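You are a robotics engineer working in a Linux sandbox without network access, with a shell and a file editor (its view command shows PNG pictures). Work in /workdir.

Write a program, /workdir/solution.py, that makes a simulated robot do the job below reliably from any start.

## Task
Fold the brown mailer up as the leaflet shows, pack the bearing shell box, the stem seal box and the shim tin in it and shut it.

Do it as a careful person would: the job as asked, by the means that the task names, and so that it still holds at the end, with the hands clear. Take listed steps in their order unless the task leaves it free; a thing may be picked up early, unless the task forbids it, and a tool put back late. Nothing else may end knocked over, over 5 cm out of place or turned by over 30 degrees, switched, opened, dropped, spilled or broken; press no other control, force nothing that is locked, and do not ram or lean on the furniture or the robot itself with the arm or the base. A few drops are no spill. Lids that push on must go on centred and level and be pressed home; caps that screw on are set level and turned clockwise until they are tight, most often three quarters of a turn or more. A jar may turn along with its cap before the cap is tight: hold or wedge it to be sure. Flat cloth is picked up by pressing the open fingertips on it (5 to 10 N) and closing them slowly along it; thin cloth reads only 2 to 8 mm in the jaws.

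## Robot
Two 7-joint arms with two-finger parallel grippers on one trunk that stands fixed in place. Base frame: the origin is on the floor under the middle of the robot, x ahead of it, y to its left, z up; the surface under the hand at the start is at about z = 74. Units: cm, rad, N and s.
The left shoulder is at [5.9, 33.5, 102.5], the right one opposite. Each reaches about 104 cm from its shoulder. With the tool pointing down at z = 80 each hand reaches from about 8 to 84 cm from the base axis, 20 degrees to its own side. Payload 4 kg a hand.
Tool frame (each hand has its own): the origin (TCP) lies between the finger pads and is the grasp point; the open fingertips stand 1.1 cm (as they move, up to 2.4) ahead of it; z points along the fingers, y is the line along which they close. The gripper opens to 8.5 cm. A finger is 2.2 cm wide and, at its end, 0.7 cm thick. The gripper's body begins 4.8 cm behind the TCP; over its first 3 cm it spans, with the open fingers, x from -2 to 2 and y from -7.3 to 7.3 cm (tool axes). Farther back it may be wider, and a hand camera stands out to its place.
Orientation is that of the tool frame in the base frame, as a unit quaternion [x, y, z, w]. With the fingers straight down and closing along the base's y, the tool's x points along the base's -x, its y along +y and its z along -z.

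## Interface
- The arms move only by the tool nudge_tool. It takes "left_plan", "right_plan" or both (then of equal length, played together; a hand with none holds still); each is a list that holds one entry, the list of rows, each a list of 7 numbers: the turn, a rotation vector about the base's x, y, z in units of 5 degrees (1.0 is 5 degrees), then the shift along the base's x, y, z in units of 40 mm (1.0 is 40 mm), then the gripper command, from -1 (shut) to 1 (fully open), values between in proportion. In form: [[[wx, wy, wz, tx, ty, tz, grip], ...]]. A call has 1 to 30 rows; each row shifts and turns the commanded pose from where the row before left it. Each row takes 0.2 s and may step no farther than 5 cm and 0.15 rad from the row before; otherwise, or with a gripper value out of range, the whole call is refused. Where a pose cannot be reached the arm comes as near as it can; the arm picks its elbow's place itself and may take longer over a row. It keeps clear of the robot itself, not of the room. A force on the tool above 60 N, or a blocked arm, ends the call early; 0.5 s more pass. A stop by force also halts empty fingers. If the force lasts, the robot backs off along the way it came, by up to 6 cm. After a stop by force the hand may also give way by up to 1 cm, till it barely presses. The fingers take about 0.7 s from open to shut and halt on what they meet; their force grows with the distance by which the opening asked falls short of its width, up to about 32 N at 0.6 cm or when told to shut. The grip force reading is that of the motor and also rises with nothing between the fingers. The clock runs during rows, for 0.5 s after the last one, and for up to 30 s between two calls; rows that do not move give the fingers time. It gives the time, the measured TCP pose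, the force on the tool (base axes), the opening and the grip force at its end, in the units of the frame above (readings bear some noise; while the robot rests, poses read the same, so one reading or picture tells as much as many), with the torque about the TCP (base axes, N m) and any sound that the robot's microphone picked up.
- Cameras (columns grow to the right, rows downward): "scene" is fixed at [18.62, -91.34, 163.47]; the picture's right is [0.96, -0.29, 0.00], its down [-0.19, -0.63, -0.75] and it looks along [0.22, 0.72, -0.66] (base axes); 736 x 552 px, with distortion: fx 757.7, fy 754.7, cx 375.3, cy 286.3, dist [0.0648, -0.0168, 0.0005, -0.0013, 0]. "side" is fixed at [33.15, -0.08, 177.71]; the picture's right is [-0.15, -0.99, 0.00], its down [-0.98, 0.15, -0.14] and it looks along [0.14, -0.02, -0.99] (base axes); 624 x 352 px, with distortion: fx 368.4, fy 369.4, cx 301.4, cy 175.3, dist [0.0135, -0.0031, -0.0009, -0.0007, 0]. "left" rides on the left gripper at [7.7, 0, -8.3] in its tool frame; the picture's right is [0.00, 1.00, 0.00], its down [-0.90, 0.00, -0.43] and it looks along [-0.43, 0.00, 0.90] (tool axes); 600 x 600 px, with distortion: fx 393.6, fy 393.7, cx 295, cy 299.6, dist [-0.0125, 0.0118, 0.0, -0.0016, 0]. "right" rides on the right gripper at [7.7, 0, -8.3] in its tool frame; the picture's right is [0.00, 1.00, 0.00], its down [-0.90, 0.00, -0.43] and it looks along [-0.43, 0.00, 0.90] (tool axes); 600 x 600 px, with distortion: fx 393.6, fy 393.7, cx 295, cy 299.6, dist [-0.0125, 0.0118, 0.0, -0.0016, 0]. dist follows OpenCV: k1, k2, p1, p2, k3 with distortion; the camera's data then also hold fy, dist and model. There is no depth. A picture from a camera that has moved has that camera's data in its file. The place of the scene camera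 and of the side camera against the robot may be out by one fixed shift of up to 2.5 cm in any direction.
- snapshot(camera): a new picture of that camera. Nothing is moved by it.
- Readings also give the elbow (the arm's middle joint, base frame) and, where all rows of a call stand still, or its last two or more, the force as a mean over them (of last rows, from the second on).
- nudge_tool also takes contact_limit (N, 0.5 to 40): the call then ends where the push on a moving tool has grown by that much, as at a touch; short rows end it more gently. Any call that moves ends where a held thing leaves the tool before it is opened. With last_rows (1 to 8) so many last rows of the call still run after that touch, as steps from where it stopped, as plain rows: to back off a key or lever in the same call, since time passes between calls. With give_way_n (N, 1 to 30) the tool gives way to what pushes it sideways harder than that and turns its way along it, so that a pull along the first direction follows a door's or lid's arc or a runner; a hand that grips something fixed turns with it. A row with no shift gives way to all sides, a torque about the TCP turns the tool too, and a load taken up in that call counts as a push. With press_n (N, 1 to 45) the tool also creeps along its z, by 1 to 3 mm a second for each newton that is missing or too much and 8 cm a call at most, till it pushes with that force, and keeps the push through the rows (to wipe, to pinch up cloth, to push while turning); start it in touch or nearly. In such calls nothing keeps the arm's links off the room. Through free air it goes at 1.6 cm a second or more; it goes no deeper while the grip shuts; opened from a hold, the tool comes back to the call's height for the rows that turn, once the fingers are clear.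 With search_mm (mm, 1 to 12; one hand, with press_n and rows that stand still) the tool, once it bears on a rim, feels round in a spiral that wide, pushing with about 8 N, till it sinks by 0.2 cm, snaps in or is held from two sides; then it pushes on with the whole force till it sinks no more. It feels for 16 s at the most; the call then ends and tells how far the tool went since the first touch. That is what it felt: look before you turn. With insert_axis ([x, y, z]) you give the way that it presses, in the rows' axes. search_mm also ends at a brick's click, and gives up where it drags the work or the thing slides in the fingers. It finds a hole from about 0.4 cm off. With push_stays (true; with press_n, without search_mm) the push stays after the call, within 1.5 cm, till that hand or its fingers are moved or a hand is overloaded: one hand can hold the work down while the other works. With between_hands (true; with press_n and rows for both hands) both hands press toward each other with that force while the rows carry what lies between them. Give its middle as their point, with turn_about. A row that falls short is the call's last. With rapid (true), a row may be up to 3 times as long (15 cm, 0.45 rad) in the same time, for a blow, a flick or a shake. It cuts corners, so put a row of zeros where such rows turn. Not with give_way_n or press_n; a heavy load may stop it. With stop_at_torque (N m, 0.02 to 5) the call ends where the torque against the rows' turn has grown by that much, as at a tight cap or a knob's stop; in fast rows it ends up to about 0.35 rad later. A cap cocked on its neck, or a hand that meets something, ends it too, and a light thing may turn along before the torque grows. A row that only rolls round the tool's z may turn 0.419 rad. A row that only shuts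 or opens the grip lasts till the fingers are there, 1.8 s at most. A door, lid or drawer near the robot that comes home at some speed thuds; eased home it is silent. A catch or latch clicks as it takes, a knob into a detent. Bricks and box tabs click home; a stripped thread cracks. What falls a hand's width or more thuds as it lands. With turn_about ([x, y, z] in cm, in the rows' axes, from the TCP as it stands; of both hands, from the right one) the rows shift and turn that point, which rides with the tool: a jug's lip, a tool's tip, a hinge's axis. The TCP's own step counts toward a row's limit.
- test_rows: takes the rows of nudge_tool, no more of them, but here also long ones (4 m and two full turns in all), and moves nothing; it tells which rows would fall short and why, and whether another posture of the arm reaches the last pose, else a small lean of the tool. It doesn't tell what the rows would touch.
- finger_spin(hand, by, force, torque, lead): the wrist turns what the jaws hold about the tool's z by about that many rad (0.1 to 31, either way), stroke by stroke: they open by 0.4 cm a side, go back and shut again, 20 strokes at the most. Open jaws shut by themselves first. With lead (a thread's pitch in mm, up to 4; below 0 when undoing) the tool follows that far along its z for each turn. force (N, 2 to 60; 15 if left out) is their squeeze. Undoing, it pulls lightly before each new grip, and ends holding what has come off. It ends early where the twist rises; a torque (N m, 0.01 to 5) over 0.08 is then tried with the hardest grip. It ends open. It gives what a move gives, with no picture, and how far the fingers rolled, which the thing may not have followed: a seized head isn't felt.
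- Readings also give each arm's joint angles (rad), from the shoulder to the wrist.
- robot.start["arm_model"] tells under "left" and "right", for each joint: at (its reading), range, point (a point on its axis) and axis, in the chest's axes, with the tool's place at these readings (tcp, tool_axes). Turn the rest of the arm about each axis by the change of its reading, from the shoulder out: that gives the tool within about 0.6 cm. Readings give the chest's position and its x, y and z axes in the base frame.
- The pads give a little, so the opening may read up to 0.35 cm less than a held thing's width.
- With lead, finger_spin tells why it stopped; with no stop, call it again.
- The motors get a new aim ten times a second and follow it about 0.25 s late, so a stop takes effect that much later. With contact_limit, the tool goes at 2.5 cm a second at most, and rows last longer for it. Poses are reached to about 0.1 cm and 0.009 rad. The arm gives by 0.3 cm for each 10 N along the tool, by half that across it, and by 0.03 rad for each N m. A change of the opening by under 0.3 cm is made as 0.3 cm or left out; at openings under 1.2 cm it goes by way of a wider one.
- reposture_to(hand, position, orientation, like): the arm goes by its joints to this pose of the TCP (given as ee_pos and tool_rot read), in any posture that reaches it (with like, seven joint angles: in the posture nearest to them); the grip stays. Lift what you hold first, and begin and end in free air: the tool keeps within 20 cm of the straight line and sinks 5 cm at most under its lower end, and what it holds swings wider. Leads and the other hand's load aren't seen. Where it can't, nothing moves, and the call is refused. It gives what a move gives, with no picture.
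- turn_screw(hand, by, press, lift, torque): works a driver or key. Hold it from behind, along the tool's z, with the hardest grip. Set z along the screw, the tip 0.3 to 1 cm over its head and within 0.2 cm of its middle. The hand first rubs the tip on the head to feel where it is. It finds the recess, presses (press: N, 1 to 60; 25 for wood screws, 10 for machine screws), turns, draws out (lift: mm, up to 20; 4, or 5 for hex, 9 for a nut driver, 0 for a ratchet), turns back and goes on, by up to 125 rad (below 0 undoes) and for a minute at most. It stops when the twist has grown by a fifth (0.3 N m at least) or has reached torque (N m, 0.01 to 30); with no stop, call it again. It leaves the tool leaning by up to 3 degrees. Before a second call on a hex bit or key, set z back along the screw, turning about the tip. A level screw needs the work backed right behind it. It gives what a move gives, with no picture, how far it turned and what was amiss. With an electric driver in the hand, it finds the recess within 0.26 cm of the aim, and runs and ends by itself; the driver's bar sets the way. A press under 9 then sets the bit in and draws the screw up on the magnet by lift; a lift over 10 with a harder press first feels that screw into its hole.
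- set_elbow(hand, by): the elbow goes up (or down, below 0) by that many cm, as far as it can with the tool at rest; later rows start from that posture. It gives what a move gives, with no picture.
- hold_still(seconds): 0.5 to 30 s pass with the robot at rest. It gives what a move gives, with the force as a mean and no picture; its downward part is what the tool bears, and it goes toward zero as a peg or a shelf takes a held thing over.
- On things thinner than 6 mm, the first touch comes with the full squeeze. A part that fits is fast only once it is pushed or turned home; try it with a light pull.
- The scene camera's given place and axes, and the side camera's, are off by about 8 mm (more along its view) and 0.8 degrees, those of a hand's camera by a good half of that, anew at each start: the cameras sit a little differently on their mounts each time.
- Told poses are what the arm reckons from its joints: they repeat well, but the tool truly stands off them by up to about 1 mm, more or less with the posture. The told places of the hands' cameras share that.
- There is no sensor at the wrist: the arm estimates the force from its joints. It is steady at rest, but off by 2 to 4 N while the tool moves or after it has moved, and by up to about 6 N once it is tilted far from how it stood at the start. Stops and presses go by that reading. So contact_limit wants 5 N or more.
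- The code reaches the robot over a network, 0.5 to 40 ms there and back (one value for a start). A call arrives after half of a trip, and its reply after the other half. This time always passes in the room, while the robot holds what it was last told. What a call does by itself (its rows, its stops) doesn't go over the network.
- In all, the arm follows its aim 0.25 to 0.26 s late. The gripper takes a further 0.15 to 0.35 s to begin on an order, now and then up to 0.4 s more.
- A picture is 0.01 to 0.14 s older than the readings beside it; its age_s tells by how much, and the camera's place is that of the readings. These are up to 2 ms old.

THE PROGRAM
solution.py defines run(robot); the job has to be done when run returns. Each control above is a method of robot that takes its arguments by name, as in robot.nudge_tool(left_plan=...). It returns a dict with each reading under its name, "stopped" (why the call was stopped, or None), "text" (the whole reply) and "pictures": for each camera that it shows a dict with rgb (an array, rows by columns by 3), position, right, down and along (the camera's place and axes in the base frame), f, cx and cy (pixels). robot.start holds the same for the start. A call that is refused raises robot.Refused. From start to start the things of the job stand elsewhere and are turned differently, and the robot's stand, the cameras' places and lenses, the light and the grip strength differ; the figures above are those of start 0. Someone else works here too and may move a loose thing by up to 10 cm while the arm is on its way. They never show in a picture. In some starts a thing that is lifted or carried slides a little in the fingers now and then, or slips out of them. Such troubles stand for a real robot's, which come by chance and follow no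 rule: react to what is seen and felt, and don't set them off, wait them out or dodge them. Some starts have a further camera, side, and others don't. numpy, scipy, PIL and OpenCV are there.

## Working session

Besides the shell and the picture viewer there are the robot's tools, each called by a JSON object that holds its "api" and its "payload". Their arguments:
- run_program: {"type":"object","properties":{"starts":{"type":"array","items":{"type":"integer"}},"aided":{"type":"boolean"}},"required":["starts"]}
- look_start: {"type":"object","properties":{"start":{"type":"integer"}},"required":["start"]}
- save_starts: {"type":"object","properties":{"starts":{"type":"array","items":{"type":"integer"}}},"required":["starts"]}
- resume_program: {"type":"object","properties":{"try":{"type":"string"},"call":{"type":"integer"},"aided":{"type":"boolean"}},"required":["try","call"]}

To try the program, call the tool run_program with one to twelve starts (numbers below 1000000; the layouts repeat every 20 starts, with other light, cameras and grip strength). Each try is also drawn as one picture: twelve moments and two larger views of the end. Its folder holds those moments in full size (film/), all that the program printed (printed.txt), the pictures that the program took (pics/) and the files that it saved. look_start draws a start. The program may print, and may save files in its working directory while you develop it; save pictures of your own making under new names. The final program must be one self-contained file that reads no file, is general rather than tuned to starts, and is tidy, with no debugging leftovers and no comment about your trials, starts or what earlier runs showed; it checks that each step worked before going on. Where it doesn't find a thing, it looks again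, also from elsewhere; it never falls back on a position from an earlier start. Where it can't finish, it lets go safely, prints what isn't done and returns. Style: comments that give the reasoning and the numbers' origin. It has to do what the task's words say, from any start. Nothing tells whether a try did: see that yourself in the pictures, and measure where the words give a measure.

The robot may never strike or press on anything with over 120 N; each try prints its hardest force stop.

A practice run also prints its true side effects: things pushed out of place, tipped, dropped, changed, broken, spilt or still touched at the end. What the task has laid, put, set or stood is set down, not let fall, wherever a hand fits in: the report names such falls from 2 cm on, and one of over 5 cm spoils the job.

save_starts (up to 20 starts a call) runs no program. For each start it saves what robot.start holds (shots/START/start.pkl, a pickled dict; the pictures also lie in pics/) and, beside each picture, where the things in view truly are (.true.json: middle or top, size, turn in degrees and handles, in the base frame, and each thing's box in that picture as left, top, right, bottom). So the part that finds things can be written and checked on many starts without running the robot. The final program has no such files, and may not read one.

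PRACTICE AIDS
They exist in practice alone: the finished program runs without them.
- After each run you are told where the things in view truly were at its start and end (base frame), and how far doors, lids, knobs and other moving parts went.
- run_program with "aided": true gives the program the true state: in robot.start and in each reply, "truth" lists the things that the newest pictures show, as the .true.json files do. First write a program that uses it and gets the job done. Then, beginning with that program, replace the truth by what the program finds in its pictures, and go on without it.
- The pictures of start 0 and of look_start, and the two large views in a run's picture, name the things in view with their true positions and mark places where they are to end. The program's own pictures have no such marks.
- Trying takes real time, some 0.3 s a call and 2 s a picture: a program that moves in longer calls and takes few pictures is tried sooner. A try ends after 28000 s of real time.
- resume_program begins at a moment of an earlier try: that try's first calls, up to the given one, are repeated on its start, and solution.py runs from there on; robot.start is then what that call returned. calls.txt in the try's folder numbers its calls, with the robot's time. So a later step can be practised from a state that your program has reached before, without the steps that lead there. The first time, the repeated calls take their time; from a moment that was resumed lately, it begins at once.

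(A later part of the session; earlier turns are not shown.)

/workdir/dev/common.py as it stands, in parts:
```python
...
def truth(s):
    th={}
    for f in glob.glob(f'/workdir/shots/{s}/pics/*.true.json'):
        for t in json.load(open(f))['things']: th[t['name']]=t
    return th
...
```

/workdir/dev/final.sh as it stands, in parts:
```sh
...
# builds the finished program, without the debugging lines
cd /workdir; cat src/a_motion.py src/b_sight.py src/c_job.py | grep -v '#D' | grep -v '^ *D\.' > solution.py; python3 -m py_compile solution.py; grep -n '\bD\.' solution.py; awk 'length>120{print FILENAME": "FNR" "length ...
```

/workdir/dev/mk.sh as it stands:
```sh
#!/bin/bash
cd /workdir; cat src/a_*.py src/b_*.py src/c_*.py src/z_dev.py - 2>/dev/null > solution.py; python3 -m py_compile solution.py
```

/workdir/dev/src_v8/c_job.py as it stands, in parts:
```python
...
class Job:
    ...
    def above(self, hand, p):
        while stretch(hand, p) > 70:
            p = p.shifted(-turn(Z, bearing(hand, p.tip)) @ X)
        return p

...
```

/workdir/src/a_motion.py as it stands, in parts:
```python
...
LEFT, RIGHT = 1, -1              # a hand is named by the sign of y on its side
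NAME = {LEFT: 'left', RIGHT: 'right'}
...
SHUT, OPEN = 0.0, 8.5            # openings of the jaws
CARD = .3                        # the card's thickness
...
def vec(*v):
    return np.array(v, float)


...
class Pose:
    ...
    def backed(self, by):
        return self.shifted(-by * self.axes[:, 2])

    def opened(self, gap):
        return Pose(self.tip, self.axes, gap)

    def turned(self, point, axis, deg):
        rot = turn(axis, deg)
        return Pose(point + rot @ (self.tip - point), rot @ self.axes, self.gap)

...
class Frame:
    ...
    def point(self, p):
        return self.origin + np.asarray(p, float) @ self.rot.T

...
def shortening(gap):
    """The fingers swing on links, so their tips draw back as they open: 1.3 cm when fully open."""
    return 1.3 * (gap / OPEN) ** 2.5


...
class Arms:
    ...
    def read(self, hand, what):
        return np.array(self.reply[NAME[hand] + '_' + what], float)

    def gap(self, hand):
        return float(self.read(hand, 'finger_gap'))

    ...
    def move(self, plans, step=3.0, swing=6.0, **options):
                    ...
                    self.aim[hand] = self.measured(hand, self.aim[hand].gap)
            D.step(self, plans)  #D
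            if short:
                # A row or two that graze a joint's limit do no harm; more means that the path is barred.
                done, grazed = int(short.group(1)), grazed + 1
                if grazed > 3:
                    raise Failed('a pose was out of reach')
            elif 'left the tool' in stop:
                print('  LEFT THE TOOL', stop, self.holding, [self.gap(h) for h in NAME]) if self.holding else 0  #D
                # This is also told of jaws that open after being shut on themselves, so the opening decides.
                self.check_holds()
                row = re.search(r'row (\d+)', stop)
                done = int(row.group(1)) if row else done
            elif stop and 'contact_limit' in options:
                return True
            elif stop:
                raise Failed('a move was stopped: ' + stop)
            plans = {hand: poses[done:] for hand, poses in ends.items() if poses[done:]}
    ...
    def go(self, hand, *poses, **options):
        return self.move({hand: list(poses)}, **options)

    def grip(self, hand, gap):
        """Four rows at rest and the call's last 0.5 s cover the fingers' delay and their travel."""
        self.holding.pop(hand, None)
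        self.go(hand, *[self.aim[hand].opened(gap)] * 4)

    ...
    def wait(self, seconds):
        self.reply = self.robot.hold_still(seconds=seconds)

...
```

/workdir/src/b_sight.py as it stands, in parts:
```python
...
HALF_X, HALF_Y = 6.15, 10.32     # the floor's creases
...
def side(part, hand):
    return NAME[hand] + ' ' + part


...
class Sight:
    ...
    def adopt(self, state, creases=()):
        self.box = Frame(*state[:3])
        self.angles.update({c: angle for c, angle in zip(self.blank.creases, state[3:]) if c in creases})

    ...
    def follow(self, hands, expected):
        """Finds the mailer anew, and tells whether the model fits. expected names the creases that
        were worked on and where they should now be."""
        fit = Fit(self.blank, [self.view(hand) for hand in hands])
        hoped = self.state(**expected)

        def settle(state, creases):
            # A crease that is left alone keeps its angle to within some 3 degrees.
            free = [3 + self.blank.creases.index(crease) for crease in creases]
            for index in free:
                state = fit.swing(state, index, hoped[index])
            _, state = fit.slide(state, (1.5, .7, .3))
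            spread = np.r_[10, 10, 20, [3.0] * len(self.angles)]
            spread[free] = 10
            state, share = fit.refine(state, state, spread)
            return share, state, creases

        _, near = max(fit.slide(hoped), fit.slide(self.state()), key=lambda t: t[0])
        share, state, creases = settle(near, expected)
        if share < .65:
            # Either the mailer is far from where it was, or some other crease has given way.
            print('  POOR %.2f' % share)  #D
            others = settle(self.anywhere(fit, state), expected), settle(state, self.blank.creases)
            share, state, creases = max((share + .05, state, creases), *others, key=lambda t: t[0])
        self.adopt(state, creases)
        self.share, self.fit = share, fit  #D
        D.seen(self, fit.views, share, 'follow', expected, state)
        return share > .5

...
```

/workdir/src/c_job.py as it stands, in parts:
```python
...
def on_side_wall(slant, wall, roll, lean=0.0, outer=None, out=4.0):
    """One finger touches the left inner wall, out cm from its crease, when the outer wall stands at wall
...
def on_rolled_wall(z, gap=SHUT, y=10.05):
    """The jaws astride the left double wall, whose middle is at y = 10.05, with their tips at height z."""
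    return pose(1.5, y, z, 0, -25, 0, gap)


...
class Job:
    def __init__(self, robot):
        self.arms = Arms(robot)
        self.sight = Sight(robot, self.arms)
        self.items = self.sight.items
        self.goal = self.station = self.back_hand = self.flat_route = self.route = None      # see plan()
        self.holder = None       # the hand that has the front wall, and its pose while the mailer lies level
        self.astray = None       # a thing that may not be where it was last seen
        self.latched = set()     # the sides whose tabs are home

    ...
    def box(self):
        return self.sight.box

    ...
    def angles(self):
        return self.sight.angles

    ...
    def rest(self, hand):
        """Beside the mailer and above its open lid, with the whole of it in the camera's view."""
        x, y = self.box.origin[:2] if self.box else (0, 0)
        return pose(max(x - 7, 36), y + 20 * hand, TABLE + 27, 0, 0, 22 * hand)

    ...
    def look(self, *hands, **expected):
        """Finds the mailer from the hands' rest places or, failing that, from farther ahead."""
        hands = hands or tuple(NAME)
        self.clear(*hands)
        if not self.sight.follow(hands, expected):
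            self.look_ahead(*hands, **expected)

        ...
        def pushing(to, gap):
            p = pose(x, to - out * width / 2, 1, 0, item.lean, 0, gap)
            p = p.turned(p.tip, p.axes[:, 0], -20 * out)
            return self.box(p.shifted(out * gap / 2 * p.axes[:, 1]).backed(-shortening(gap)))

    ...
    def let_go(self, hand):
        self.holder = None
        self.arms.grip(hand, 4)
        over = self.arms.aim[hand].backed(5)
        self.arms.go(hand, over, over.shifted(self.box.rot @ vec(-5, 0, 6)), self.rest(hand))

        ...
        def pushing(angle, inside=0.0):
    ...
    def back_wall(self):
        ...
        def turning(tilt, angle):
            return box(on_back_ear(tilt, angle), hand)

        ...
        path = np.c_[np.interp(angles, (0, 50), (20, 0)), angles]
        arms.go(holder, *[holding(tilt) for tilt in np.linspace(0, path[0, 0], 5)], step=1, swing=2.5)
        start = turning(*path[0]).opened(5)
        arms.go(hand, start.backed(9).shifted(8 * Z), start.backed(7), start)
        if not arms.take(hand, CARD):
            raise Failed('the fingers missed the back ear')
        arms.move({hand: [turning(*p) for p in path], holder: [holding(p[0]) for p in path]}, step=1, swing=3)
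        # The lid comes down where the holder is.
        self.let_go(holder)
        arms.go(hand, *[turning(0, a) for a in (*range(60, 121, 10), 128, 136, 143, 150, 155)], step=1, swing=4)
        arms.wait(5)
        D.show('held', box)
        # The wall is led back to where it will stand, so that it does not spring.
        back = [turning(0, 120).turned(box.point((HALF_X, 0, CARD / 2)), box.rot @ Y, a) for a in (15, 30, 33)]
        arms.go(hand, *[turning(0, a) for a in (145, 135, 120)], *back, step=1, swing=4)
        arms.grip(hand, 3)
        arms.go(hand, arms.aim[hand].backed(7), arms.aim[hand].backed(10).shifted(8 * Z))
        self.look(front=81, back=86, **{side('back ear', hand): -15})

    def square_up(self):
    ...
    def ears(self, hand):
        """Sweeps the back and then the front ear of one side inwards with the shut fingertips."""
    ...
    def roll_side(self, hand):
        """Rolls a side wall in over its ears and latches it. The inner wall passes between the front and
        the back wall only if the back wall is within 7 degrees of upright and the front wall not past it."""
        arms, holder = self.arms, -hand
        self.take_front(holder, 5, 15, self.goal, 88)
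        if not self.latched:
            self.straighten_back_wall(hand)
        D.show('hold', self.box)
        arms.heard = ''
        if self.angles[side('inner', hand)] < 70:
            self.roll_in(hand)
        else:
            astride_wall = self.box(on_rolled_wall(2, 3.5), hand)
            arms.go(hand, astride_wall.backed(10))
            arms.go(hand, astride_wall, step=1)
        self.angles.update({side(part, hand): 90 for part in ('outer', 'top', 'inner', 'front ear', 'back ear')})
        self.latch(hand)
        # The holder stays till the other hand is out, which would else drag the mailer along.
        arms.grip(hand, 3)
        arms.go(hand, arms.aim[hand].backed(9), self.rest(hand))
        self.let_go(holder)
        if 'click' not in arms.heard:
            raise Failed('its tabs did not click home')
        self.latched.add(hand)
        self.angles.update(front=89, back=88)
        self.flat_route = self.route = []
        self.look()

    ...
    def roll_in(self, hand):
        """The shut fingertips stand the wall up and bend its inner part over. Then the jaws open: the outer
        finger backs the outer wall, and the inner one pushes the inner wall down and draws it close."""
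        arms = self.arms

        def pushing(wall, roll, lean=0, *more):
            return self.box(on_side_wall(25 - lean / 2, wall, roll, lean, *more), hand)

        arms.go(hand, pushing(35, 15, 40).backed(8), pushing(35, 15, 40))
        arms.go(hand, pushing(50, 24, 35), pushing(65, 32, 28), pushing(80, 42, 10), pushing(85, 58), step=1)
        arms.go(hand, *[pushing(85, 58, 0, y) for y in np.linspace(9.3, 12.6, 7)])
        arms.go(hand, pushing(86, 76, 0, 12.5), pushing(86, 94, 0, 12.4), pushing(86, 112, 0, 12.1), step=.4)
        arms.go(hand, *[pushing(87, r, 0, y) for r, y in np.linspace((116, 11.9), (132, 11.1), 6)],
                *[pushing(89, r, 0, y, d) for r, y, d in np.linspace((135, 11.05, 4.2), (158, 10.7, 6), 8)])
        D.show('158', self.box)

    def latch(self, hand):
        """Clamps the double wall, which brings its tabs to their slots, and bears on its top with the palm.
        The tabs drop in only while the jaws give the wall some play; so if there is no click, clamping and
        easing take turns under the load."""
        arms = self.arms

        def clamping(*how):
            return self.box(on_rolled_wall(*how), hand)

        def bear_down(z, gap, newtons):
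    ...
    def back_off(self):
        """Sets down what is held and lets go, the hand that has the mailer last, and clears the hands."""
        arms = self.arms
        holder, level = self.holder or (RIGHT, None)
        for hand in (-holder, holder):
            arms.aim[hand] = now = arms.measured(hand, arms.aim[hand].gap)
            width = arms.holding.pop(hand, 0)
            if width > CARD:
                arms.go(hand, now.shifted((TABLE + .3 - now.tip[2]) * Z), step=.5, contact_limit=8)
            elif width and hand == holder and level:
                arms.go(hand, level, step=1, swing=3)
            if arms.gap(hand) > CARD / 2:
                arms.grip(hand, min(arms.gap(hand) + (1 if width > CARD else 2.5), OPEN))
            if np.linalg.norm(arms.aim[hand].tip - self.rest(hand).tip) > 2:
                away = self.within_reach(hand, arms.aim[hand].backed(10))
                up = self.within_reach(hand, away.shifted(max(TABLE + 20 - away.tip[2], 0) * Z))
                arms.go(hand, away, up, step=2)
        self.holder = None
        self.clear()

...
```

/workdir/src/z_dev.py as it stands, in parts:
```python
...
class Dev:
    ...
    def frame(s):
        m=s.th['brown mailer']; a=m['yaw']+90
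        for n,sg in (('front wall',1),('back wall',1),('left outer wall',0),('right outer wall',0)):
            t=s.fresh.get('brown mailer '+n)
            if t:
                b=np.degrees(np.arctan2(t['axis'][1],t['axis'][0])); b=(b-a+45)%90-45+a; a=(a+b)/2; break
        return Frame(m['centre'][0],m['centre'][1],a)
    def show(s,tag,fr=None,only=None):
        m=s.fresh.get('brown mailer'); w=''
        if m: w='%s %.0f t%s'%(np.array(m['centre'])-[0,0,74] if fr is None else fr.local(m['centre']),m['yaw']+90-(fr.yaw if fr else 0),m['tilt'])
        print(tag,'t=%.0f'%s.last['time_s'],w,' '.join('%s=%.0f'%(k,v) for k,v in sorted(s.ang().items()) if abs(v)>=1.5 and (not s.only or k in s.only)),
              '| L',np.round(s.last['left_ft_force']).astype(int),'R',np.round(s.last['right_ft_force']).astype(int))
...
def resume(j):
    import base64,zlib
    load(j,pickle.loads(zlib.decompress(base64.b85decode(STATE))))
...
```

```bash
cd /workdir; python3 - <<'E'
p='src/c_job.py'; s=open(p).read()
old=s[s.index("        if self.angles[side('inner', hand)] < 70:\n"):s.index("        self.angles.update({side(part, hand): 90 for part in ('outer', 'top', 'inner', 'front ear'")]
s=s.replace(old,"""        if self.angles[side('top', hand)] + self.angles[side('inner', hand)] < 80:
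            self.roll_in(hand)
        else:
            self.roll_again(hand)
""")
s=s.replace('''    def latch(self, hand):
''','''    def roll_again(self, hand):
        """A wall that was rolled but did not latch may sink back to 50 degrees, its inner part lying on the
        ears. The open jaws take all of it between them, stand it up and fold the inner part down."""
        def around(wall, z, gap=OPEN):
            p = on_rolled_wall(z, gap, 10.7 - gap / 2).backed(-shortening(gap))
            return self.box(p.turned(vec(0, HALF_Y, 0), X, wall - 90), hand)

        self.arms.go(hand, around(40, 4.5).backed(10))
        self.arms.go(hand, *[around(*p) for p in np.linspace((40, 4.5), (90, 2.5), 6)], step=1, swing=3)
        D.show('up', self.box)
        self.arms.go(hand, *[around(90, 2.5, gap) for gap in np.linspace(8, 2.4, 14)])
        D.show('folded', self.box)

    def latch(self, hand):
''')
s=s.replace("""        self.let_go(holder)
        arms.go(hand, *[turning(0, a) for a in (*range(60, 121, 10), 128, 136, 143, 150, 155)], step=1, swing=4)
        arms.wait(5)
        D.show('held', box)
        # The wall is led back to where it will stand, so that it does not spring.
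        back = [turning(0, 120).turned(box.point((HALF_X, 0, CARD / 2)), box.rot @ Y, a) for a in (15, 30, 33)]
        arms.go(hand, *[turning(0, a) for a in (145, 135, 120)], *back, step=1, swing=4)
        arms.grip(hand, 3)
""","""        self.let_go(holder)
        # Afterwards the wall is led back to where it will stand, so that it neither springs nor drags the mailer.
        back = [turning(0, 120).turned(box.point((HALF_X, 0, CARD / 2)), box.rot @ Y, a) for a in (15, 30, 33)]
        self.holder = hand, back[-1]
        arms.go(hand, *[turning(0, a) for a in (*range(60, 121, 10), 128, 136, 143, 150, 155)], step=1, swing=4)
        arms.wait(5)
        D.show('held', box)
        arms.go(hand, *[turning(0, a) for a in (145, 135, 120)], *back, step=1, swing=4)
        self.holder = None
        arms.grip(hand, 3)
""")
s=s.replace("# the hand that has the front wall, and its pose while the mailer lies level","# the hand that has the mailer, and the pose at which it may let go")
s=s.replace("""        holder, level = self.holder or (RIGHT, None)""","""        holder, at_ease = self.holder or (RIGHT, None)""")
s=s.replace("""hand == holder and level:
                arms.go(hand, level, step=1, swing=3)""","""hand == holder and at_ease:
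                arms.go(hand, at_ease, step=1, swing=3)""")
s=s.replace("""                arms.go(hand, away, up, step=2)
""","""                arms.go(hand, away, up, self.rest(hand).opened(up.gap), step=2)
""")
open(p,'w').write(s)
p='src/b_sight.py'; s=open(p).read()
s=s.replace("""        self.adopt(state, creases)
        self.share""","""        if share > .5:
            self.adopt(state, creases)
        self.share""")
open(p,'w').write(s)
p='src/a_motion.py'; s=open(p).read()
s=s.replace("""                print('  LEFT THE TOOL', stop, self.holding, [self.gap(h) for h in NAME]) if self.holding else 0  #D
""","")
open(p,'w').write(s)
E
cat dev/st.py; grep -h '^-- roll' runs/082_start143/log.txt runs/082_start158/log.txt
(python3 dev/st.py 082_start143 $(grep -h '^-- rolling in the right' runs/082_start143/log.txt | sed 's/.* c\([0-9]*\) .*/\1/'); cat <<'E'
def test(j):
    resume(j); hand=RIGHT
    for h in NAME: j.arms.aim[h].gap=0
    j.look(**{side(p,hand):90 for p in ('outer','top','inner')})
    j.roll_side(hand); D.show('END')
E
) | dev/mk.sh
```

```text
# usage: st.py RUN CALL  -> prints STATE='...'
import sys,pickle,zlib,base64,glob
d=pickle.load(open(glob.glob('/workdir/runs/%s*/states.pkl'%sys.argv[1])[0],'rb'))
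print('STATE=%r'%base64.b85encode(zlib.compress(pickle.dumps(d[int(sys.argv[2])]))).decode())
-- rolling in the left wall c285 #11
-- rolling in the right wall c329 #12
-- rolling in the left wall c276 #11
```

{"api": "resume_program", "payload": {"try": "082_start143", "call": 358, "aided": true}}

```text
start 143: the program ran to its end; ended at 852 s after 97 calls; force stops 0; side effects: none; picture: runs/083_start143/film.png
truly, at the start (base frame, cm): brown mailer middle [37.4, 1.9, 74.1], turned -110.0 degrees; bearing shell box middle [55.0, -23.7, 74.8], turned 11.0 degrees; brown mailer inside top [37.8, 1.7, 74.3], turned -110.0 degrees; stem seal box middle [64.7, 39.5, 74.8], turned -2.0 degrees; shim tin middle [42.4, -31.3, 74.8], turned -121.0 degrees; brown mailer left back ear middle [50.7, 10.6, 74.1], turned to 0.0 degrees (shut 90.0, open 0.0); brown mailer left wall top middle [43.4, 18.4, 74.1], turned to 0.0 degrees (shut 90.0, open 0.0); brown mailer left inner wall middle [44.7, 21.9, 74.1], turned to 0.0 degrees (shut 90.0, open 0.0); brown mailer left outer wall middle [42.1, 14.8, 74.1], turned to 0.0 degrees (shut 90.0, open 0.0); brown mailer left lid wing middle [59.4, 6.4, 74.1], turned to 0.0 degrees (shut 90.0, open 0.0); brown mailer left front ear middle [32.9, 17.1, 74.1], turned to -0.0 degrees (shut 90.0, open 0.0); brown mailer back wall middle [46.5, -1.4, 74.1], turned to -0.0 degrees (shut 90.0, open 0.0); brown mailer right back ear middle [41.9, -13.3, 74.1], turned to 0.0 degrees (shut 90.0, open 0.0); brown mailer lid middle [55.3, -4.6, 74.1], turned to -0.0 degrees (shut 90.0, open 0.0); brown mailer right lid wing middle [51.3, -15.7, 74.1], turned to 0.0 degrees (shut 90.0, open 0.0); brown mailer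 right outer wall middle [32.7, -11.1, 74.1], turned to 0.0 degrees (shut 90.0, open 0.0)
truly, at the end (base frame, cm): brown mailer middle [46.0, -0.4, 74.1], turned -89.0 degrees; bearing shell box middle [56.0, -29.1, 74.8], turned -15.0 degrees; brown mailer inside top [46.4, -0.4, 74.3], turned -89.0 degrees; stem seal box middle [64.7, 39.5, 74.8], turned -2.0 degrees; shim tin middle [42.4, -31.3, 74.8], turned -121.0 degrees; brown mailer right lid wing middle [52.5, -12.1, 87.1], turned to 0.7 degrees (shut 90.0, open 0.0); brown mailer left lid wing middle [52.2, 11.5, 87.1], turned to 0.1 degrees (shut 90.0, open 0.0); brown mailer tuck flap middle [52.5, -0.3, 96.1], turned to 0.0 degrees (shut 90.0, open 0.0); brown mailer right inner wall middle [46.3, -18.3, 78.5], turned to 51.7 degrees (shut 90.0, open 0.0); brown mailer left wall top middle [45.9, 9.6, 81.1], turned to 88.6 degrees (shut 90.0, open 0.0); brown mailer right front ear middle [42.7, -11.0, 77.5], turned to 78.5 degrees (shut 90.0, open 0.0); brown mailer lid middle [52.3, -0.3, 87.0], turned to -0.2 degrees (shut 90.0, open 0.0); brown mailer right back ear middle [49.7, -11.2, 77.5], turned to 71.1 degrees (shut 90.0, open 0.0); brown mailer right wall top middle [46.3, -17.9, 74.9], turned to 31.5 degrees (shut 90.0, open 0.0); brown mailer left front ear middle [42.5, 9.6, 77.5], turned to 89.5 degrees (shut 90.0, open 0.0); brown mailer left outer wall middle [45.9, 9.9, 77.6], turned to 89.6 degrees (shut 90.0, open 0.0)
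truly, parts that move: brown mailer left back ear turns from 90 (shut) to 0 (open) degrees: 0 at the start, -34.2 to 143 on the way, 89.5 at the end; brown mailer left wall top turns from 90 (shut) to 0 (open) degrees: 0 at the start, 0 to 98.9 on the way, 88.6 at the end; brown mailer left inner wall turns from 90 (shut) to 0 (open) degrees: 0 at the start, 0 to 107.5 on the way, 90.8 at the end; brown mailer left outer wall turns from 90 (shut) to 0 (open) degrees: 0 at the start, 0 to 90.4 on the way, 89.6 at the end; brown mailer left lid wing turns from 90 (shut) to 0 (open) degrees: 0 at the start, 0 to 0.1 on the way, 0.1 at the end; brown mailer left front ear turns from 90 (shut) to 0 (open) degrees: -0 at the start, -8.7 to 151.6 on the way, 89.5 at the end; brown mailer back wall turns from 90 (shut) to 0 (open) degrees: -0 at the start, -0.1 to 150.2 on the way, 89.3 at the end; brown mailer right back ear turns from 90 (shut) to 0 (open) degrees: 0 at the start, -16.7 to 146.9 on the way, 71.1 at the end
at fail t=852 [46.  -0.4  0.1] 1 t0 B=89 F=90 lfe=90 lo=90 lt=89 rbe=71 rfe=78 ri=52 rt=32 | L [ 2  1 -1] R [ 1  2 -2]
```

```bash
cd /workdir; cut -c1-170 $(ls -d runs/*/ | tail -1)log.txt
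```

```text
== 000_x_l c3 t731 [45.   2.  -0.2] err[ 0.1  0.2 -0.2] q0.98 ro=52/51 rt=61/54 ri=76/59
== 002_take_front_r c9 t742 [45.   2.1 -0.6] err[ 0.1  0.3 -0.3] q0.96 ri=76/59
hold t=742 [-0.12 -0.3   0.2 ] 0 t0 B=88 F=89 lbe=90 lfe=90 li=90 lo=90 lt=90 rfe=89 ri=59 | L [ 2  0 -2] R [ 2 -1 -2]
up t=751 [-0.12 -0.1   0.1 ] 0 t0 B=88 F=88 lfe=90 li=90 lo=90 lt=90 rbe=90 rfe=90 ri=59 ro=90 rt=62 | L [ 2  4 -2] R [-2 -5  5]
folded t=754 [-0.22 -1.    0.5 ] -1 t2 B=88 F=89 lfe=90 li=90 lo=90 lt=90 rbe=89 rfe=89 ri=78 ro=82 rt=46 | L [-1 -5  0] R [ 1  6 -2]
7.03 t=757 [-0.32 -1.2   0.3 ] -2 t1 B=88 F=89 lfe=90 li=90 lo=90 lt=90 rbe=89 rfe=89 ri=82 ro=82 rt=43 | L [  1 -11  -2] R [ 0 13 -1]
palm 7.10 0.2 [ 1.38 -9.44  1.53] t=764 [-0.32 -1.    0.2 ] -2 t0 B=88 F=89 lfe=90 li=90 lo=90 lt=90 rbe=89 rfe=89 ri=94 ro=83 rt=35 | L [ 2 -9 -1] R [ 0  8 23]
shut 7.13 [ 1.4  -9.48  1.35] t=769 [-0.32 -1.    0.2 ] -2 t0 B=88 F=89 lfe=90 li=90 lo=90 lt=90 rbe=89 rfe=89 ri=95 ro=84 rt=35 | L [ 2 -9 -1] R [ 0  7 26]
palm 7.13 0.0 [ 1.3  -9.5   1.27] t=778 [-0.32 -1.    0.2 ] -2 t0 B=88 F=88 lfe=90 li=90 lo=90 lt=90 rbe=89 rfe=89 ri=94 ro=84 rt=36 | L [ 2 -8 -1] R [-3  8 25]
shut 7.13 [ 1.31 -9.48  1.25] t=782 [-0.32 -1.    0.2 ] -2 t0 B=88 F=88 lfe=90 li=90 lo=90 lt=90 rbe=89 rfe=89 ri=92 ro=84 rt=39 | L [ 2 -8 -1] R [-4  8 27]
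palm 7.10 0.0 [ 1.27 -9.56  1.23] t=791 [-0.32 -1.1   0.2 ] -3 t0 B=88 F=88 lfe=90 li=90 lo=90 lt=90 rbe=89 rfe=89 ri=91 ro=84 rt=40 | L [ 1 -8 -2] R [-1  8 22]
shut 7.10 [ 1.27 -9.57  1.21] t=796 [-0.32 -1.1   0.2 ] -3 t0 B=88 F=88 lfe=90 li=90 lo=90 lt=90 rbe=89 rfe=89 ri=90 ro=84 rt=41 | L [ 1 -8 -2] R [-2  7 27]
palm 7.03 0.0 [ 1.25 -9.54  1.21] t=805 [-0.32 -1.1   0.2 ] -3 t0 B=88 F=88 lfe=90 li=90 lo=90 lt=90 rbe=89 rfe=89 ri=90 ro=84 rt=41 | L [ 2 -8 -2] R [-2 10 22]
shut 7.03 [ 1.25 -9.54  1.2 ] t=809 [-0.32 -1.1   0.2 ] -3 t0 B=88 F=88 lfe=90 li=90 lo=90 lt=90 rbe=89 rfe=89 ri=90 ro=84 rt=41 | L [ 2 -8 -2] R [-2  9 27]
palm 7.00 0.0 [ 1.24 -9.53  1.22] t=818 [-0.32 -1.1   0.2 ] -3 t0 B=88 F=88 lfe=90 li=90 lo=90 lt=90 rbe=89 rfe=89 ri=90 ro=84 rt=41 | L [  2 -10  -1] R [-2  8 23]
shut 7.00 [ 1.24 -9.54  1.21] t=823 [-0.32 -1.1   0.2 ] -3 t0 B=88 F=88 lfe=90 li=90 lo=90 lt=90 rbe=89 rfe=89 ri=90 ro=84 rt=41 | L [  3 -10  -1] R [-2  7 27]
palm 7.00 0.0 [ 1.22 -9.53  1.22] t=832 [-0.32 -1.1   0.2 ] -3 t0 B=89 F=88 lfe=90 li=90 lo=90 lt=90 rbe=89 rfe=89 ri=91 ro=84 rt=41 | L [ 1 -8 -2] R [-3  8 24]
shut 7.00 [ 1.22 -9.55  1.21] t=836 [-0.32 -1.1   0.2 ] -3 t0 B=89 F=88 lfe=90 li=90 lo=90 lt=90 rbe=89 rfe=89 ri=91 ro=84 rt=41 | L [ 1 -8 -2] R [-3  7 28]
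FAILED its tabs did not click home
at fail t=852 [46.  -0.4  0.1] 1 t0 B=89 F=90 lfe=90 lo=90 lt=89 rbe=71 rfe=78 ri=52 rt=32 | L [ 2  1 -1] R [ 1  2 -2]
```

```bash
cd /workdir; python3 - <<'E'
p='src/c_job.py'; s=open(p).read()
old=s[s.index("        if self.angles[side('top', hand)] + self.angles[side('inner', hand)] < 80:"):s.index("        self.angles.update({side(part, hand): 90 for part in ('outer', 'top', 'inner', 'front ear'")]
s=s.replace(old,"        self.roll_in(hand)\n")
old=s[s.index("        arms.go(hand, pushing(35, 15, 40).backed(8), pushing(35, 15, 40))"):s.index("    def latch(self, hand):")]
s=s.replace(old,'''        if self.angles[side('top', hand)] + self.angles[side('inner', hand)] < 80:
            arms.go(hand, pushing(35, 15, 40).backed(8), pushing(35, 15, 40))
            arms.go(hand, pushing(50, 24, 35), pushing(65, 32, 28), pushing(80, 42, 10), pushing(85, 58), step=1)
            arms.go(hand, *[pushing(85, 58, 0, y) for y in np.linspace(9.3, 12.6, 7)])
            arms.go(hand, pushing(86, 76, 0, 12.5), pushing(86, 94, 0, 12.4), pushing(86, 112, 0, 12.1), step=.4)
        else:
            # A wall that was rolled but did not latch may have sunk back to 50 degrees, with its inner part
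            # lying on the ears. The open jaws take all of it between them and stand it up.
            around = on_rolled_wall(5.7, OPEN, 11 - OPEN / 2).backed(-shortening(OPEN))
            path = [self.box(around.turned(vec(0, HALF_Y, 0), X, wall - 90), hand) for wall in range(40, 91, 10)]
            arms.go(hand, path[0].backed(10))
            arms.go(hand, *path, step=1, swing=3)
            D.show('up', self.box)
            arms.go(hand, *[pushing(87, r, 0, 11.6, d) for r, d in np.linspace((103, 7), (114, 4), 7)])
            D.show('on', self.box)
        arms.go(hand, *[pushing(87, r, 0, y) for r, y in np.linspace((116, 11.9), (132, 11.1), 6)],
                *[pushing(89, r, 0, y, d) for r, y, d in np.linspace((135, 11.05, 4.2), (158, 10.7, 6), 8)])
        D.show('158', self.box)

''')
open(p,'w').write(s)
E
cat > dev/again.py <<'E'
def test(j):
    resume(j)
    for h in NAME: j.arms.aim[h].gap=0
    j.look(**{side(p,HAND):90 for p in ('outer','top','inner')})
    j.roll_side(HAND); D.show('END')
E
(python3 dev/st.py 082_start143 329; echo HAND=-1; cat dev/again.py) | dev/mk.sh
```

```text
(no output)
```

{"api": "resume_program", "payload": {"try": "082_start143", "call": 358, "aided": true}}

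```text
start 143: the program ran to its end; ended at 780 s after 31 calls; force stops 0; side effects: none; picture: runs/084_start143/film.png
truly, at the start (base frame, cm): brown mailer middle [37.4, 1.9, 74.1], turned -110.0 degrees; bearing shell box middle [55.0, -23.7, 74.8], turned 11.0 degrees; brown mailer inside top [37.8, 1.7, 74.3], turned -110.0 degrees; stem seal box middle [64.7, 39.5, 74.8], turned -2.0 degrees; shim tin middle [42.4, -31.3, 74.8], turned -121.0 degrees; brown mailer left back ear middle [50.7, 10.6, 74.1], turned to 0.0 degrees (shut 90.0, open 0.0); brown mailer left wall top middle [43.4, 18.4, 74.1], turned to 0.0 degrees (shut 90.0, open 0.0); brown mailer left inner wall middle [44.7, 21.9, 74.1], turned to 0.0 degrees (shut 90.0, open 0.0); brown mailer left outer wall middle [42.1, 14.8, 74.1], turned to 0.0 degrees (shut 90.0, open 0.0); brown mailer left lid wing middle [59.4, 6.4, 74.1], turned to 0.0 degrees (shut 90.0, open 0.0); brown mailer left front ear middle [32.9, 17.1, 74.1], turned to -0.0 degrees (shut 90.0, open 0.0); brown mailer back wall middle [46.5, -1.4, 74.1], turned to -0.0 degrees (shut 90.0, open 0.0); brown mailer right back ear middle [41.9, -13.3, 74.1], turned to 0.0 degrees (shut 90.0, open 0.0); brown mailer lid middle [55.3, -4.6, 74.1], turned to -0.0 degrees (shut 90.0, open 0.0); brown mailer right lid wing middle [51.3, -15.7, 74.1], turned to 0.0 degrees (shut 90.0, open 0.0); brown mailer right outer wall middle [32.7, -11.1, 74.1], turned to 0.0 degrees (shut 90.0, open 0.0)
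truly, at the end (base frame, cm): brown mailer middle [44.9, 1.8, 74.1], turned -90.0 degrees; bearing shell box middle [56.0, -29.1, 74.8], turned -15.0 degrees; brown mailer inside top [45.3, 1.8, 74.3], turned -90.0 degrees; stem seal box middle [64.7, 39.5, 74.8], turned -2.0 degrees; shim tin middle [42.4, -31.3, 74.8], turned -121.0 degrees; brown mailer right lid wing middle [51.1, -10.1, 87.1], turned to 0.9 degrees (shut 90.0, open 0.0); brown mailer left lid wing middle [51.3, 13.5, 87.1], turned to 0.1 degrees (shut 90.0, open 0.0); brown mailer tuck flap middle [51.3, 1.7, 96.1], turned to 0.0 degrees (shut 90.0, open 0.0); brown mailer right wall top middle [44.8, -8.3, 81.1], turned to 88.1 degrees (shut 90.0, open 0.0); brown mailer left wall top middle [44.9, 11.8, 81.1], turned to 89.6 degrees (shut 90.0, open 0.0); brown mailer right front ear middle [41.4, -8.2, 77.5], turned to 89.5 degrees (shut 90.0, open 0.0); brown mailer left front ear middle [41.5, 11.8, 77.5], turned to 89.5 degrees (shut 90.0, open 0.0); brown mailer right outer wall middle [44.8, -8.6, 77.6], turned to 89.6 degrees (shut 90.0, open 0.0); brown mailer right inner wall middle [44.8, -7.9, 77.7], turned to 91.3 degrees (shut 90.0, open 0.0); brown mailer left outer wall middle [44.9, 12.1, 77.6], turned to 89.6 degrees (shut 90.0, open 0.0); brown mailer left inner wall middle [44.9, 11.4, 77.7], turned to 89.8 degrees (shut 90.0, open 0.0)
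truly, parts that move: brown mailer left back ear turns from 90 (shut) to 0 (open) degrees: 0 at the start, 0 to 89.5 on the way, 89.5 at the end; brown mailer left wall top turns from 90 (shut) to 0 (open) degrees: 0 at the start, 0 to 89.8 on the way, 89.6 at the end; brown mailer left inner wall turns from 90 (shut) to 0 (open) degrees: 0 at the start, 0 to 89.8 on the way, 89.8 at the end; brown mailer left outer wall turns from 90 (shut) to 0 (open) degrees: 0 at the start, 0 to 89.6 on the way, 89.6 at the end; brown mailer left lid wing turns from 90 (shut) to 0 (open) degrees: 0 at the start, 0 to 0.1 on the way, 0.1 at the end; brown mailer left front ear turns from 90 (shut) to 0 (open) degrees: -0 at the start, -0 to 89.5 on the way, 89.5 at the end; brown mailer back wall turns from 90 (shut) to 0 (open) degrees: -0 at the start, -0 to 89.3 on the way, 89.3 at the end; brown mailer right back ear turns from 90 (shut) to 0 (open) degrees: 0 at the start, 0 to 90 on the way, 89.5 at the end
END t=780 [44.9  1.8  0.1] 0 t0 F=89 lfe=90 li=90 lo=90 lt=90 rfe=90 ri=91 ro=90 rt=88 | L [ 1  2 -4] R [ 1  2 -1]
```

```bash
cd /workdir; cut -c1-170 $(ls -d runs/*/ | tail -1)log.txt | head -14
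```

```text
== 000_x_l c3 t731 [45.   2.  -0.2] err[ 0.1  0.2 -0.2] q0.96 ro=51/51 rt=62/54 ri=87/59
== 002_take_front_r c9 t742 [45.   2.2 -0.5] err[ 0.1  0.4 -0.2] q0.93 ri=87/59
hold t=742 [-0.12 -0.36  0.2 ] 0 t1 B=88 F=89 lbe=90 lfe=90 li=90 lo=90 lt=90 rfe=89 ri=59 | L [ 1  0 -1] R [ 2  0 -2]
up t=751 [-0.02 -0.36  0.3 ] 0 t1 B=88 F=89 lfe=90 li=90 lo=90 lt=90 rbe=89 rfe=89 ri=59 ro=88 rt=54 | L [ 2  2 -2] R [ 0 -1 -1]
on t=753 [-0.02 -0.46  0.3 ] 0 t1 B=89 F=89 lfe=90 li=90 lo=90 lt=90 rbe=89 rfe=89 ri=60 ro=84 rt=55 | L [ 0  3 -2] R [-2  0 -1]
158 t=757 [-0.02 -0.26  0.2 ] 0 t0 B=88 F=88 lfe=90 li=90 lo=90 lt=90 rbe=90 rfe=90 ri=80 ro=90 rt=76 | L [ 1  3 -3] R [-1 -2  3]
0.92 t=759 [-0.02 -0.26  0.2 ] 0 t0 B=88 F=88 lfe=90 li=90 lo=90 lt=90 rbe=90 rfe=90 ri=109 ro=90 rt=71 | L [ 0  4 -1] R [ 1 -1  1]
  note: heard: click, click
palm 1.49 0.0 [  1.54 -10.01   1.03] t=766 [-0.12 -0.36  0.2 ] 0 t0 B=89 F=88 lbe=90 lfe=90 li=90 lo=90 lt=90 rbe=90 rfe=90 ri=92 ro=90 rt=88 | L [ 2  1 -2] R [-2 -4 24]
== 003_roll_side_l c31 t780 [45.   2.  -0.6] err[ 0.1  0.2 -0.3] q0.99 
END t=780 [44.9  1.8  0.1] 0 t0 F=89 lfe=90 li=90 lo=90 lt=90 rfe=90 ri=91 ro=90 rt=88 | L [ 1  2 -4] R [ 1  2 -1]
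```

```bash
cd /workdir; (python3 dev/st.py 082_start158 276; echo HAND=1; cat dev/again.py) | dev/mk.sh; cat dev/common.py | head -30; python3 - <<'E'
import sys; sys.path.insert(0,'/workdir/dev')
import common, numpy as np, re
ED=eval(re.search(r'EDGES=(.*)',open('src/z_dev.py').read()).group(1))
for n in range(20):
    th=common.truth(n); x,y,a=common.frame(th)
    e=ED[min(ED,key=lambda k:np.linalg.norm(np.r_[x,y,a]-k))]
    print(n,'box %.0f %.0f %.0f edge %d'%(x,y,a,e),' '.join('%s(%.0f,%.0f)'%(k[1],*th[k]['centre'][:2]) for k in('shim tin','stem seal box','bearing shell box')), [ (k,np.round(v['centre'][:2])) for k,v in th.items() if not any(w in k for w in('mailer','tin','box'))])
E
```

```text
import pickle,numpy as np,cv2,json,glob
from PIL import Image
def proj(p,P):
    q=P-p['position']; x=q@p['right'];y=q@p['down'];z=np.maximum(q@p['along'],1e-3)
    x=x/z;y=y/z;k1,k2,p1,p2,k3=p['dist'];r2=np.minimum(x*x+y*y,3)
    f=1+k1*r2+k2*r2*r2
    xd=x*f+2*p1*x*y+p2*(r2+2*x*x); yd=y*f+p1*(r2+2*y*y)+2*p2*x*y
    return p['f']*xd+p['cx'],p['fy']*yd+p['cy']
def truth(s):
    th={}
    for f in glob.glob(f'/workdir/shots/{s}/pics/*.true.json'):
        for t in json.load(open(f))['things']: th[t['name']]=t
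    return th
def start(s): return pickle.load(open(f'/workdir/shots/{s}/start.pkl','rb'))
def frame(th):
    c=np.array(th['brown mailer']['centre'])
    l=np.array(th['brown mailer left inner wall']['centre'])-np.array(th['brown mailer right inner wall']['centre'])
    return c[0],c[1],np.degrees(np.arctan2(-l[0],l[1]))
def lastrun(): return sorted(glob.glob('/workdir/runs/*'))[-1]
0 box 41 2 -15 edge 30 h(65,-22) t(52,42) e(54,-36) []
1 box 55 -7 3 edge 45 h(55,-39) t(86,18) e(67,-34) []
2 box 49 -10 9 edge 35 h(65,-45) t(68,28) e(50,-42) []
3 box 37 2 -20 edge 25 h(42,-31) t(65,40) e(55,-24) []
4 box 53 -15 21 edge 40 h(47,-37) t(68,14) e(54,-48) []
5 box 55 -3 -9 edge 40 h(65,-53) t(67,37) e(61,-42) []
6 box 56 2 8 edge 40 h(54,-29) t(64,30) e(64,-30) []
7 box 47 0 14 edge 30 h(61,-24) t(49,32) e(42,-26) []
8 box 49 3 2 edge 30 h(73,-17) t(58,36) e(44,-29) []
9 box 47 0 15 edge 35 h(66,-18) t(72,32) e(59,-29) []
10 box 38 -15 15 edge 25 h(33,-41) t(54,17) e(44,-42) []
11 box 42 -12 21 edge 30 h(58,-40) t(52,24) e(63,-31) []
12 box 45 -22 -7 edge 30 h(64,-44) t(58,21) e(54,-46) []
13 box 56 7 -9 edge 40 h(56,-34) t(72,31) e(67,-29) []
14 box 46 -3 -9 edge 35 h(73,-34) t(71,28) e(70,-24) []
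15 box 54 -0 -27 edge 40 h(69,-38) t(72,28) e(70,-28) []
16 box 49 6 34 edge 35 h(68,-39) t(55,37) e(48,-29) []
17 box 47 -8 -19 edge 35 h(70,-31) t(68,11) e(57,-41) []
18 box 42 -8 25 edge 25 h(60,-27) t(36,26) e(46,-36) []
19 box 45 -11 12 edge 35 h(59,-38) t(53,18) e(52,-52) []
```

{"api": "resume_program", "payload": {"try": "082_start158", "call": 301, "aided": true}}

```text
start 158: the program ran to its end; ended at 707 s after 49 calls; force stops 0; side effects: none; picture: runs/085_start158/film.png
truly, at the start (base frame, cm): brown mailer middle [41.6, -7.9, 74.1], turned -65.0 degrees; bearing shell box middle [46.1, -35.5, 74.8], turned 16.0 degrees; brown mailer inside top [41.9, -7.7, 74.3], turned -65.0 degrees; stem seal box middle [35.7, 26.4, 74.8], turned -37.0 degrees; shim tin middle [60.5, -27.4, 74.8], turned 150.0 degrees; brown mailer left back ear middle [44.6, 7.7, 74.1], turned to 0.0 degrees (shut 90.0, open 0.0); brown mailer back wall middle [50.3, -3.8, 74.1], turned to -0.0 degrees (shut 90.0, open 0.0); brown mailer left outer wall middle [35.6, 4.5, 74.1], turned to 0.0 degrees (shut 90.0, open 0.0); brown mailer left lid wing middle [53.7, 10.9, 74.1], turned to 0.0 degrees (shut 90.0, open 0.0); brown mailer left wall top middle [34.0, 8.0, 74.1], turned to 0.0 degrees (shut 90.0, open 0.0); brown mailer lid middle [58.8, 0.3, 74.1], turned to -0.0 degrees (shut 90.0, open 0.0); brown mailer left inner wall middle [32.4, 11.3, 74.1], turned to 0.0 degrees (shut 90.0, open 0.0); brown mailer left front ear middle [27.5, -0.5, 74.1], turned to -0.0 degrees (shut 90.0, open 0.0); brown mailer front wall middle [32.9, -12.0, 74.1], turned to 0.0 degrees (shut 90.0, open 0.0); brown mailer tuck flap middle [67.0, 4.2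, 74.1], turned to -0.0 degrees (shut 90.0, open 0.0); brown mailer right back ear middle [55.6, -15.4, 74.1], turned to 0.0 degrees (shut 90.0, open 0.0)
truly, at the end (base frame, cm): brown mailer middle [44.9, -7.8, 74.1], turned -90.0 degrees; bearing shell box middle [46.2, -41.1, 74.8], turned 152.0 degrees; brown mailer inside top [45.3, -7.8, 74.3], turned -90.0 degrees; stem seal box middle [35.7, 26.4, 74.8], turned -37.0 degrees; shim tin middle [66.3, -31.2, 74.8], turned 146.0 degrees; brown mailer right inner wall middle [44.8, -25.9, 81.9], turned to 1.1 degrees (shut 90.0, open 0.0); brown mailer left lid wing middle [51.6, 3.9, 87.1], turned to 0.9 degrees (shut 90.0, open 0.0); brown mailer right lid wing middle [51.5, -19.7, 87.1], turned to 0.1 degrees (shut 90.0, open 0.0); brown mailer right wall top middle [44.8, -23.3, 79.2], turned to 1.1 degrees (shut 90.0, open 0.0); brown mailer left wall top middle [45.0, 2.2, 81.1], turned to 86.7 degrees (shut 90.0, open 0.0); brown mailer tuck flap middle [52.0, -7.9, 96.1], turned to -0.0 degrees (shut 90.0, open 0.0); brown mailer left front ear middle [41.5, 2.2, 77.6], turned to 89.5 degrees (shut 90.0, open 0.0); brown mailer right front ear middle [41.4, -17.8, 77.6], turned to 89.1 degrees (shut 90.0, open 0.0); brown mailer left outer wall middle [45.0, 2.5, 77.6], turned to 89.6 degrees (shut 90.0, open 0.0); brown mailer left inner wall middle [45.0, 1.8, 77.7], turned to 92.7 degrees (shut 90.0, open 0.0); brown mailer right outer wall middle [44.8, -20.6, 76.6], turned to 44.5 degrees (shut 90.0, open 0.0)
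truly, parts that move: brown mailer left back ear turns from 90 (shut) to 0 (open) degrees: 0 at the start, -14.6 to 144.8 on the way, 89.5 at the end; brown mailer back wall turns from 90 (shut) to 0 (open) degrees: -0 at the start, -0.2 to 149.4 on the way, 87.8 at the end; brown mailer left outer wall turns from 90 (shut) to 0 (open) degrees: 0 at the start, 0 to 91.1 on the way, 89.6 at the end; brown mailer left lid wing turns from 90 (shut) to 0 (open) degrees: 0 at the start, 0 to 1.3 on the way, 0.9 at the end; brown mailer left wall top turns from 90 (shut) to 0 (open) degrees: 0 at the start, 0 to 87.8 on the way, 86.7 at the end; brown mailer lid turns from 90 (shut) to 0 (open) degrees: -0 at the start, -0.6 to 0.1 on the way, -0.2 at the end; brown mailer left inner wall turns from 90 (shut) to 0 (open) degrees: 0 at the start, 0 to 115.7 on the way, 92.7 at the end; brown mailer left front ear turns from 90 (shut) to 0 (open) degrees: -0 at the start, -9.9 to 150.8 on the way, 89.5 at the end
END t=707 [44.9 -7.8  0.1] 0 t0 F=88 lfe=90 li=93 lo=90 lt=87 rfe=89 ro=44 | L [-2 -2  0] R [ 0  2 -1]
```

```bash
cd /workdir; cut -c1-170 $(ls -d runs/*/ | tail -1)log.txt | head -14
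```

```text
== 000_x_l c3 t626 [44.9 -7.8 -0.3] err[-0.  -0.  -0.3] q0.96 lo=91/90 lt=90/72 li=90/107
== 002_take_front_l c9 t636 [44.8 -7.9 -0.9] err[-0.1 -0.  -0.6] q0.97 li=90/109
hold t=653 [0.   0.11 0.2 ] 0 t0 B=85 F=88 lfe=87 rbe=84 rfe=89 ro=45 | L [-2 -2  1] R [-1  0  0]
  note: left hand out of reach, approached as far as the arm can: row 8 (row 8: joint 4 at its end (1 is at the shoulder); short by 0.4 cm and 0.017 rad)
up t=662 [0.1  0.01 0.2 ] -1 t0 B=81 F=88 lbe=89 lfe=89 li=64 lo=86 lt=44 rbe=84 rfe=89 ro=45 | L [ 0  0 -1] R [ 0  0 -1]
on t=664 [0.   0.21 0.3 ] 0 t1 B=80 F=88 lbe=87 lfe=88 li=104 lo=78 lt=9 rbe=84 rfe=89 ro=45 | L [-1 -4 -3] R [-1  3  0]
158 t=667 [0.   0.21 0.1 ] 0 t0 B=84 F=88 lbe=113 lfe=117 li=106 lo=91 lt=9 rbe=84 rfe=89 ro=45 | L [-8 -9 36] R [ 1  4 -1]
6.12 t=670 [0.1  0.51 0.1 ] 0 t0 B=85 F=88 lbe=106 lfe=111 li=113 lo=90 lt=6 rbe=84 rfe=89 ro=45 | L [ -3 -19  28] R [ 2 10 -1]
palm 1.39 0.2 [1.46 9.87 1.19] t=676 [0.   0.11 0.2 ] 0 t0 B=86 F=88 lbe=90 lfe=90 li=107 lo=90 lt=69 rbe=84 rfe=89 ro=45 | L [-4  1 23] R [ 0  1 -1]
shut 0.93 [ 1.54 10.03  1.2 ] t=682 [0.   0.01 0.2 ] -1 t0 B=86 F=88 lbe=90 lfe=90 li=109 lo=90 lt=71 rbe=84 rfe=89 ro=45 | L [-6  5 31] R [ 0 -2  1]
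  note: heard: click, click
palm 1.45 -0.2 [1.45 9.84 1.01] t=692 [0.   0.01 0.2 ] 0 t0 B=88 F=88 lbe=90 lfe=90 li=92 lo=90 lt=88 rbe=84 rfe=89 ro=45 | L [-5  3 24] R [ 1 -1  0]
== 003_roll_side_l c49 t707 [44.9 -7.8 -0.6] err[ 0.   0.  -0.3] q0.95 
END t=707 [44.9 -7.8  0.1] 0 t0 F=88 lfe=90 li=93 lo=90 lt=87 rfe=89 ro=44 | L [-2 -2  0] R [ 0  2 -1]
```

```bash
cd /workdir; python3 - <<'E'
p='src/c_job.py'; s=open(p).read()
old=s[s.index("            # lying on the ears. The open jaws take all"):s.index("            D.show('on', self.box)")]
s=s.replace(old,'''            # lying on the ears. The open jaws take all of it between them, and the outer finger stands it up.
            # The inner one, raised by the wrist's lean, then comes down on the inner wall from above.
            arms.go(hand, backing(40, 0, OPEN).backed(10))
            arms.go(hand, *[backing(*p, OPEN) for p in np.linspace((40, 0), (90, 22), 6)], step=1, swing=3)
            D.show('up', self.box)
            arms.go(hand, *[backing(90, 22, gap) for gap in np.linspace(8, 5, 7)], backing(90, 0, 5), swing=3)
''')
s=s.replace('''            return self.box(on_side_wall(25 - lean / 2, wall, roll, lean, *more), hand)

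''','''            return self.box(on_side_wall(25 - lean / 2, wall, roll, lean, *more), hand)

        def backing(wall, lean, gap):
            p = on_rolled_wall(5.7, gap, 11 - gap / 2).backed(-shortening(gap)).turned(vec(0, 11, 5.7), X, -lean)
            return self.box(p.turned(vec(0, HALF_Y, 0), X, wall - 90), hand)

''')
open(p,'w').write(s)
E
(python3 dev/st.py 082_start158 276; echo HAND=1; cat dev/again.py) | dev/mk.sh
```

```text
(no output)
```

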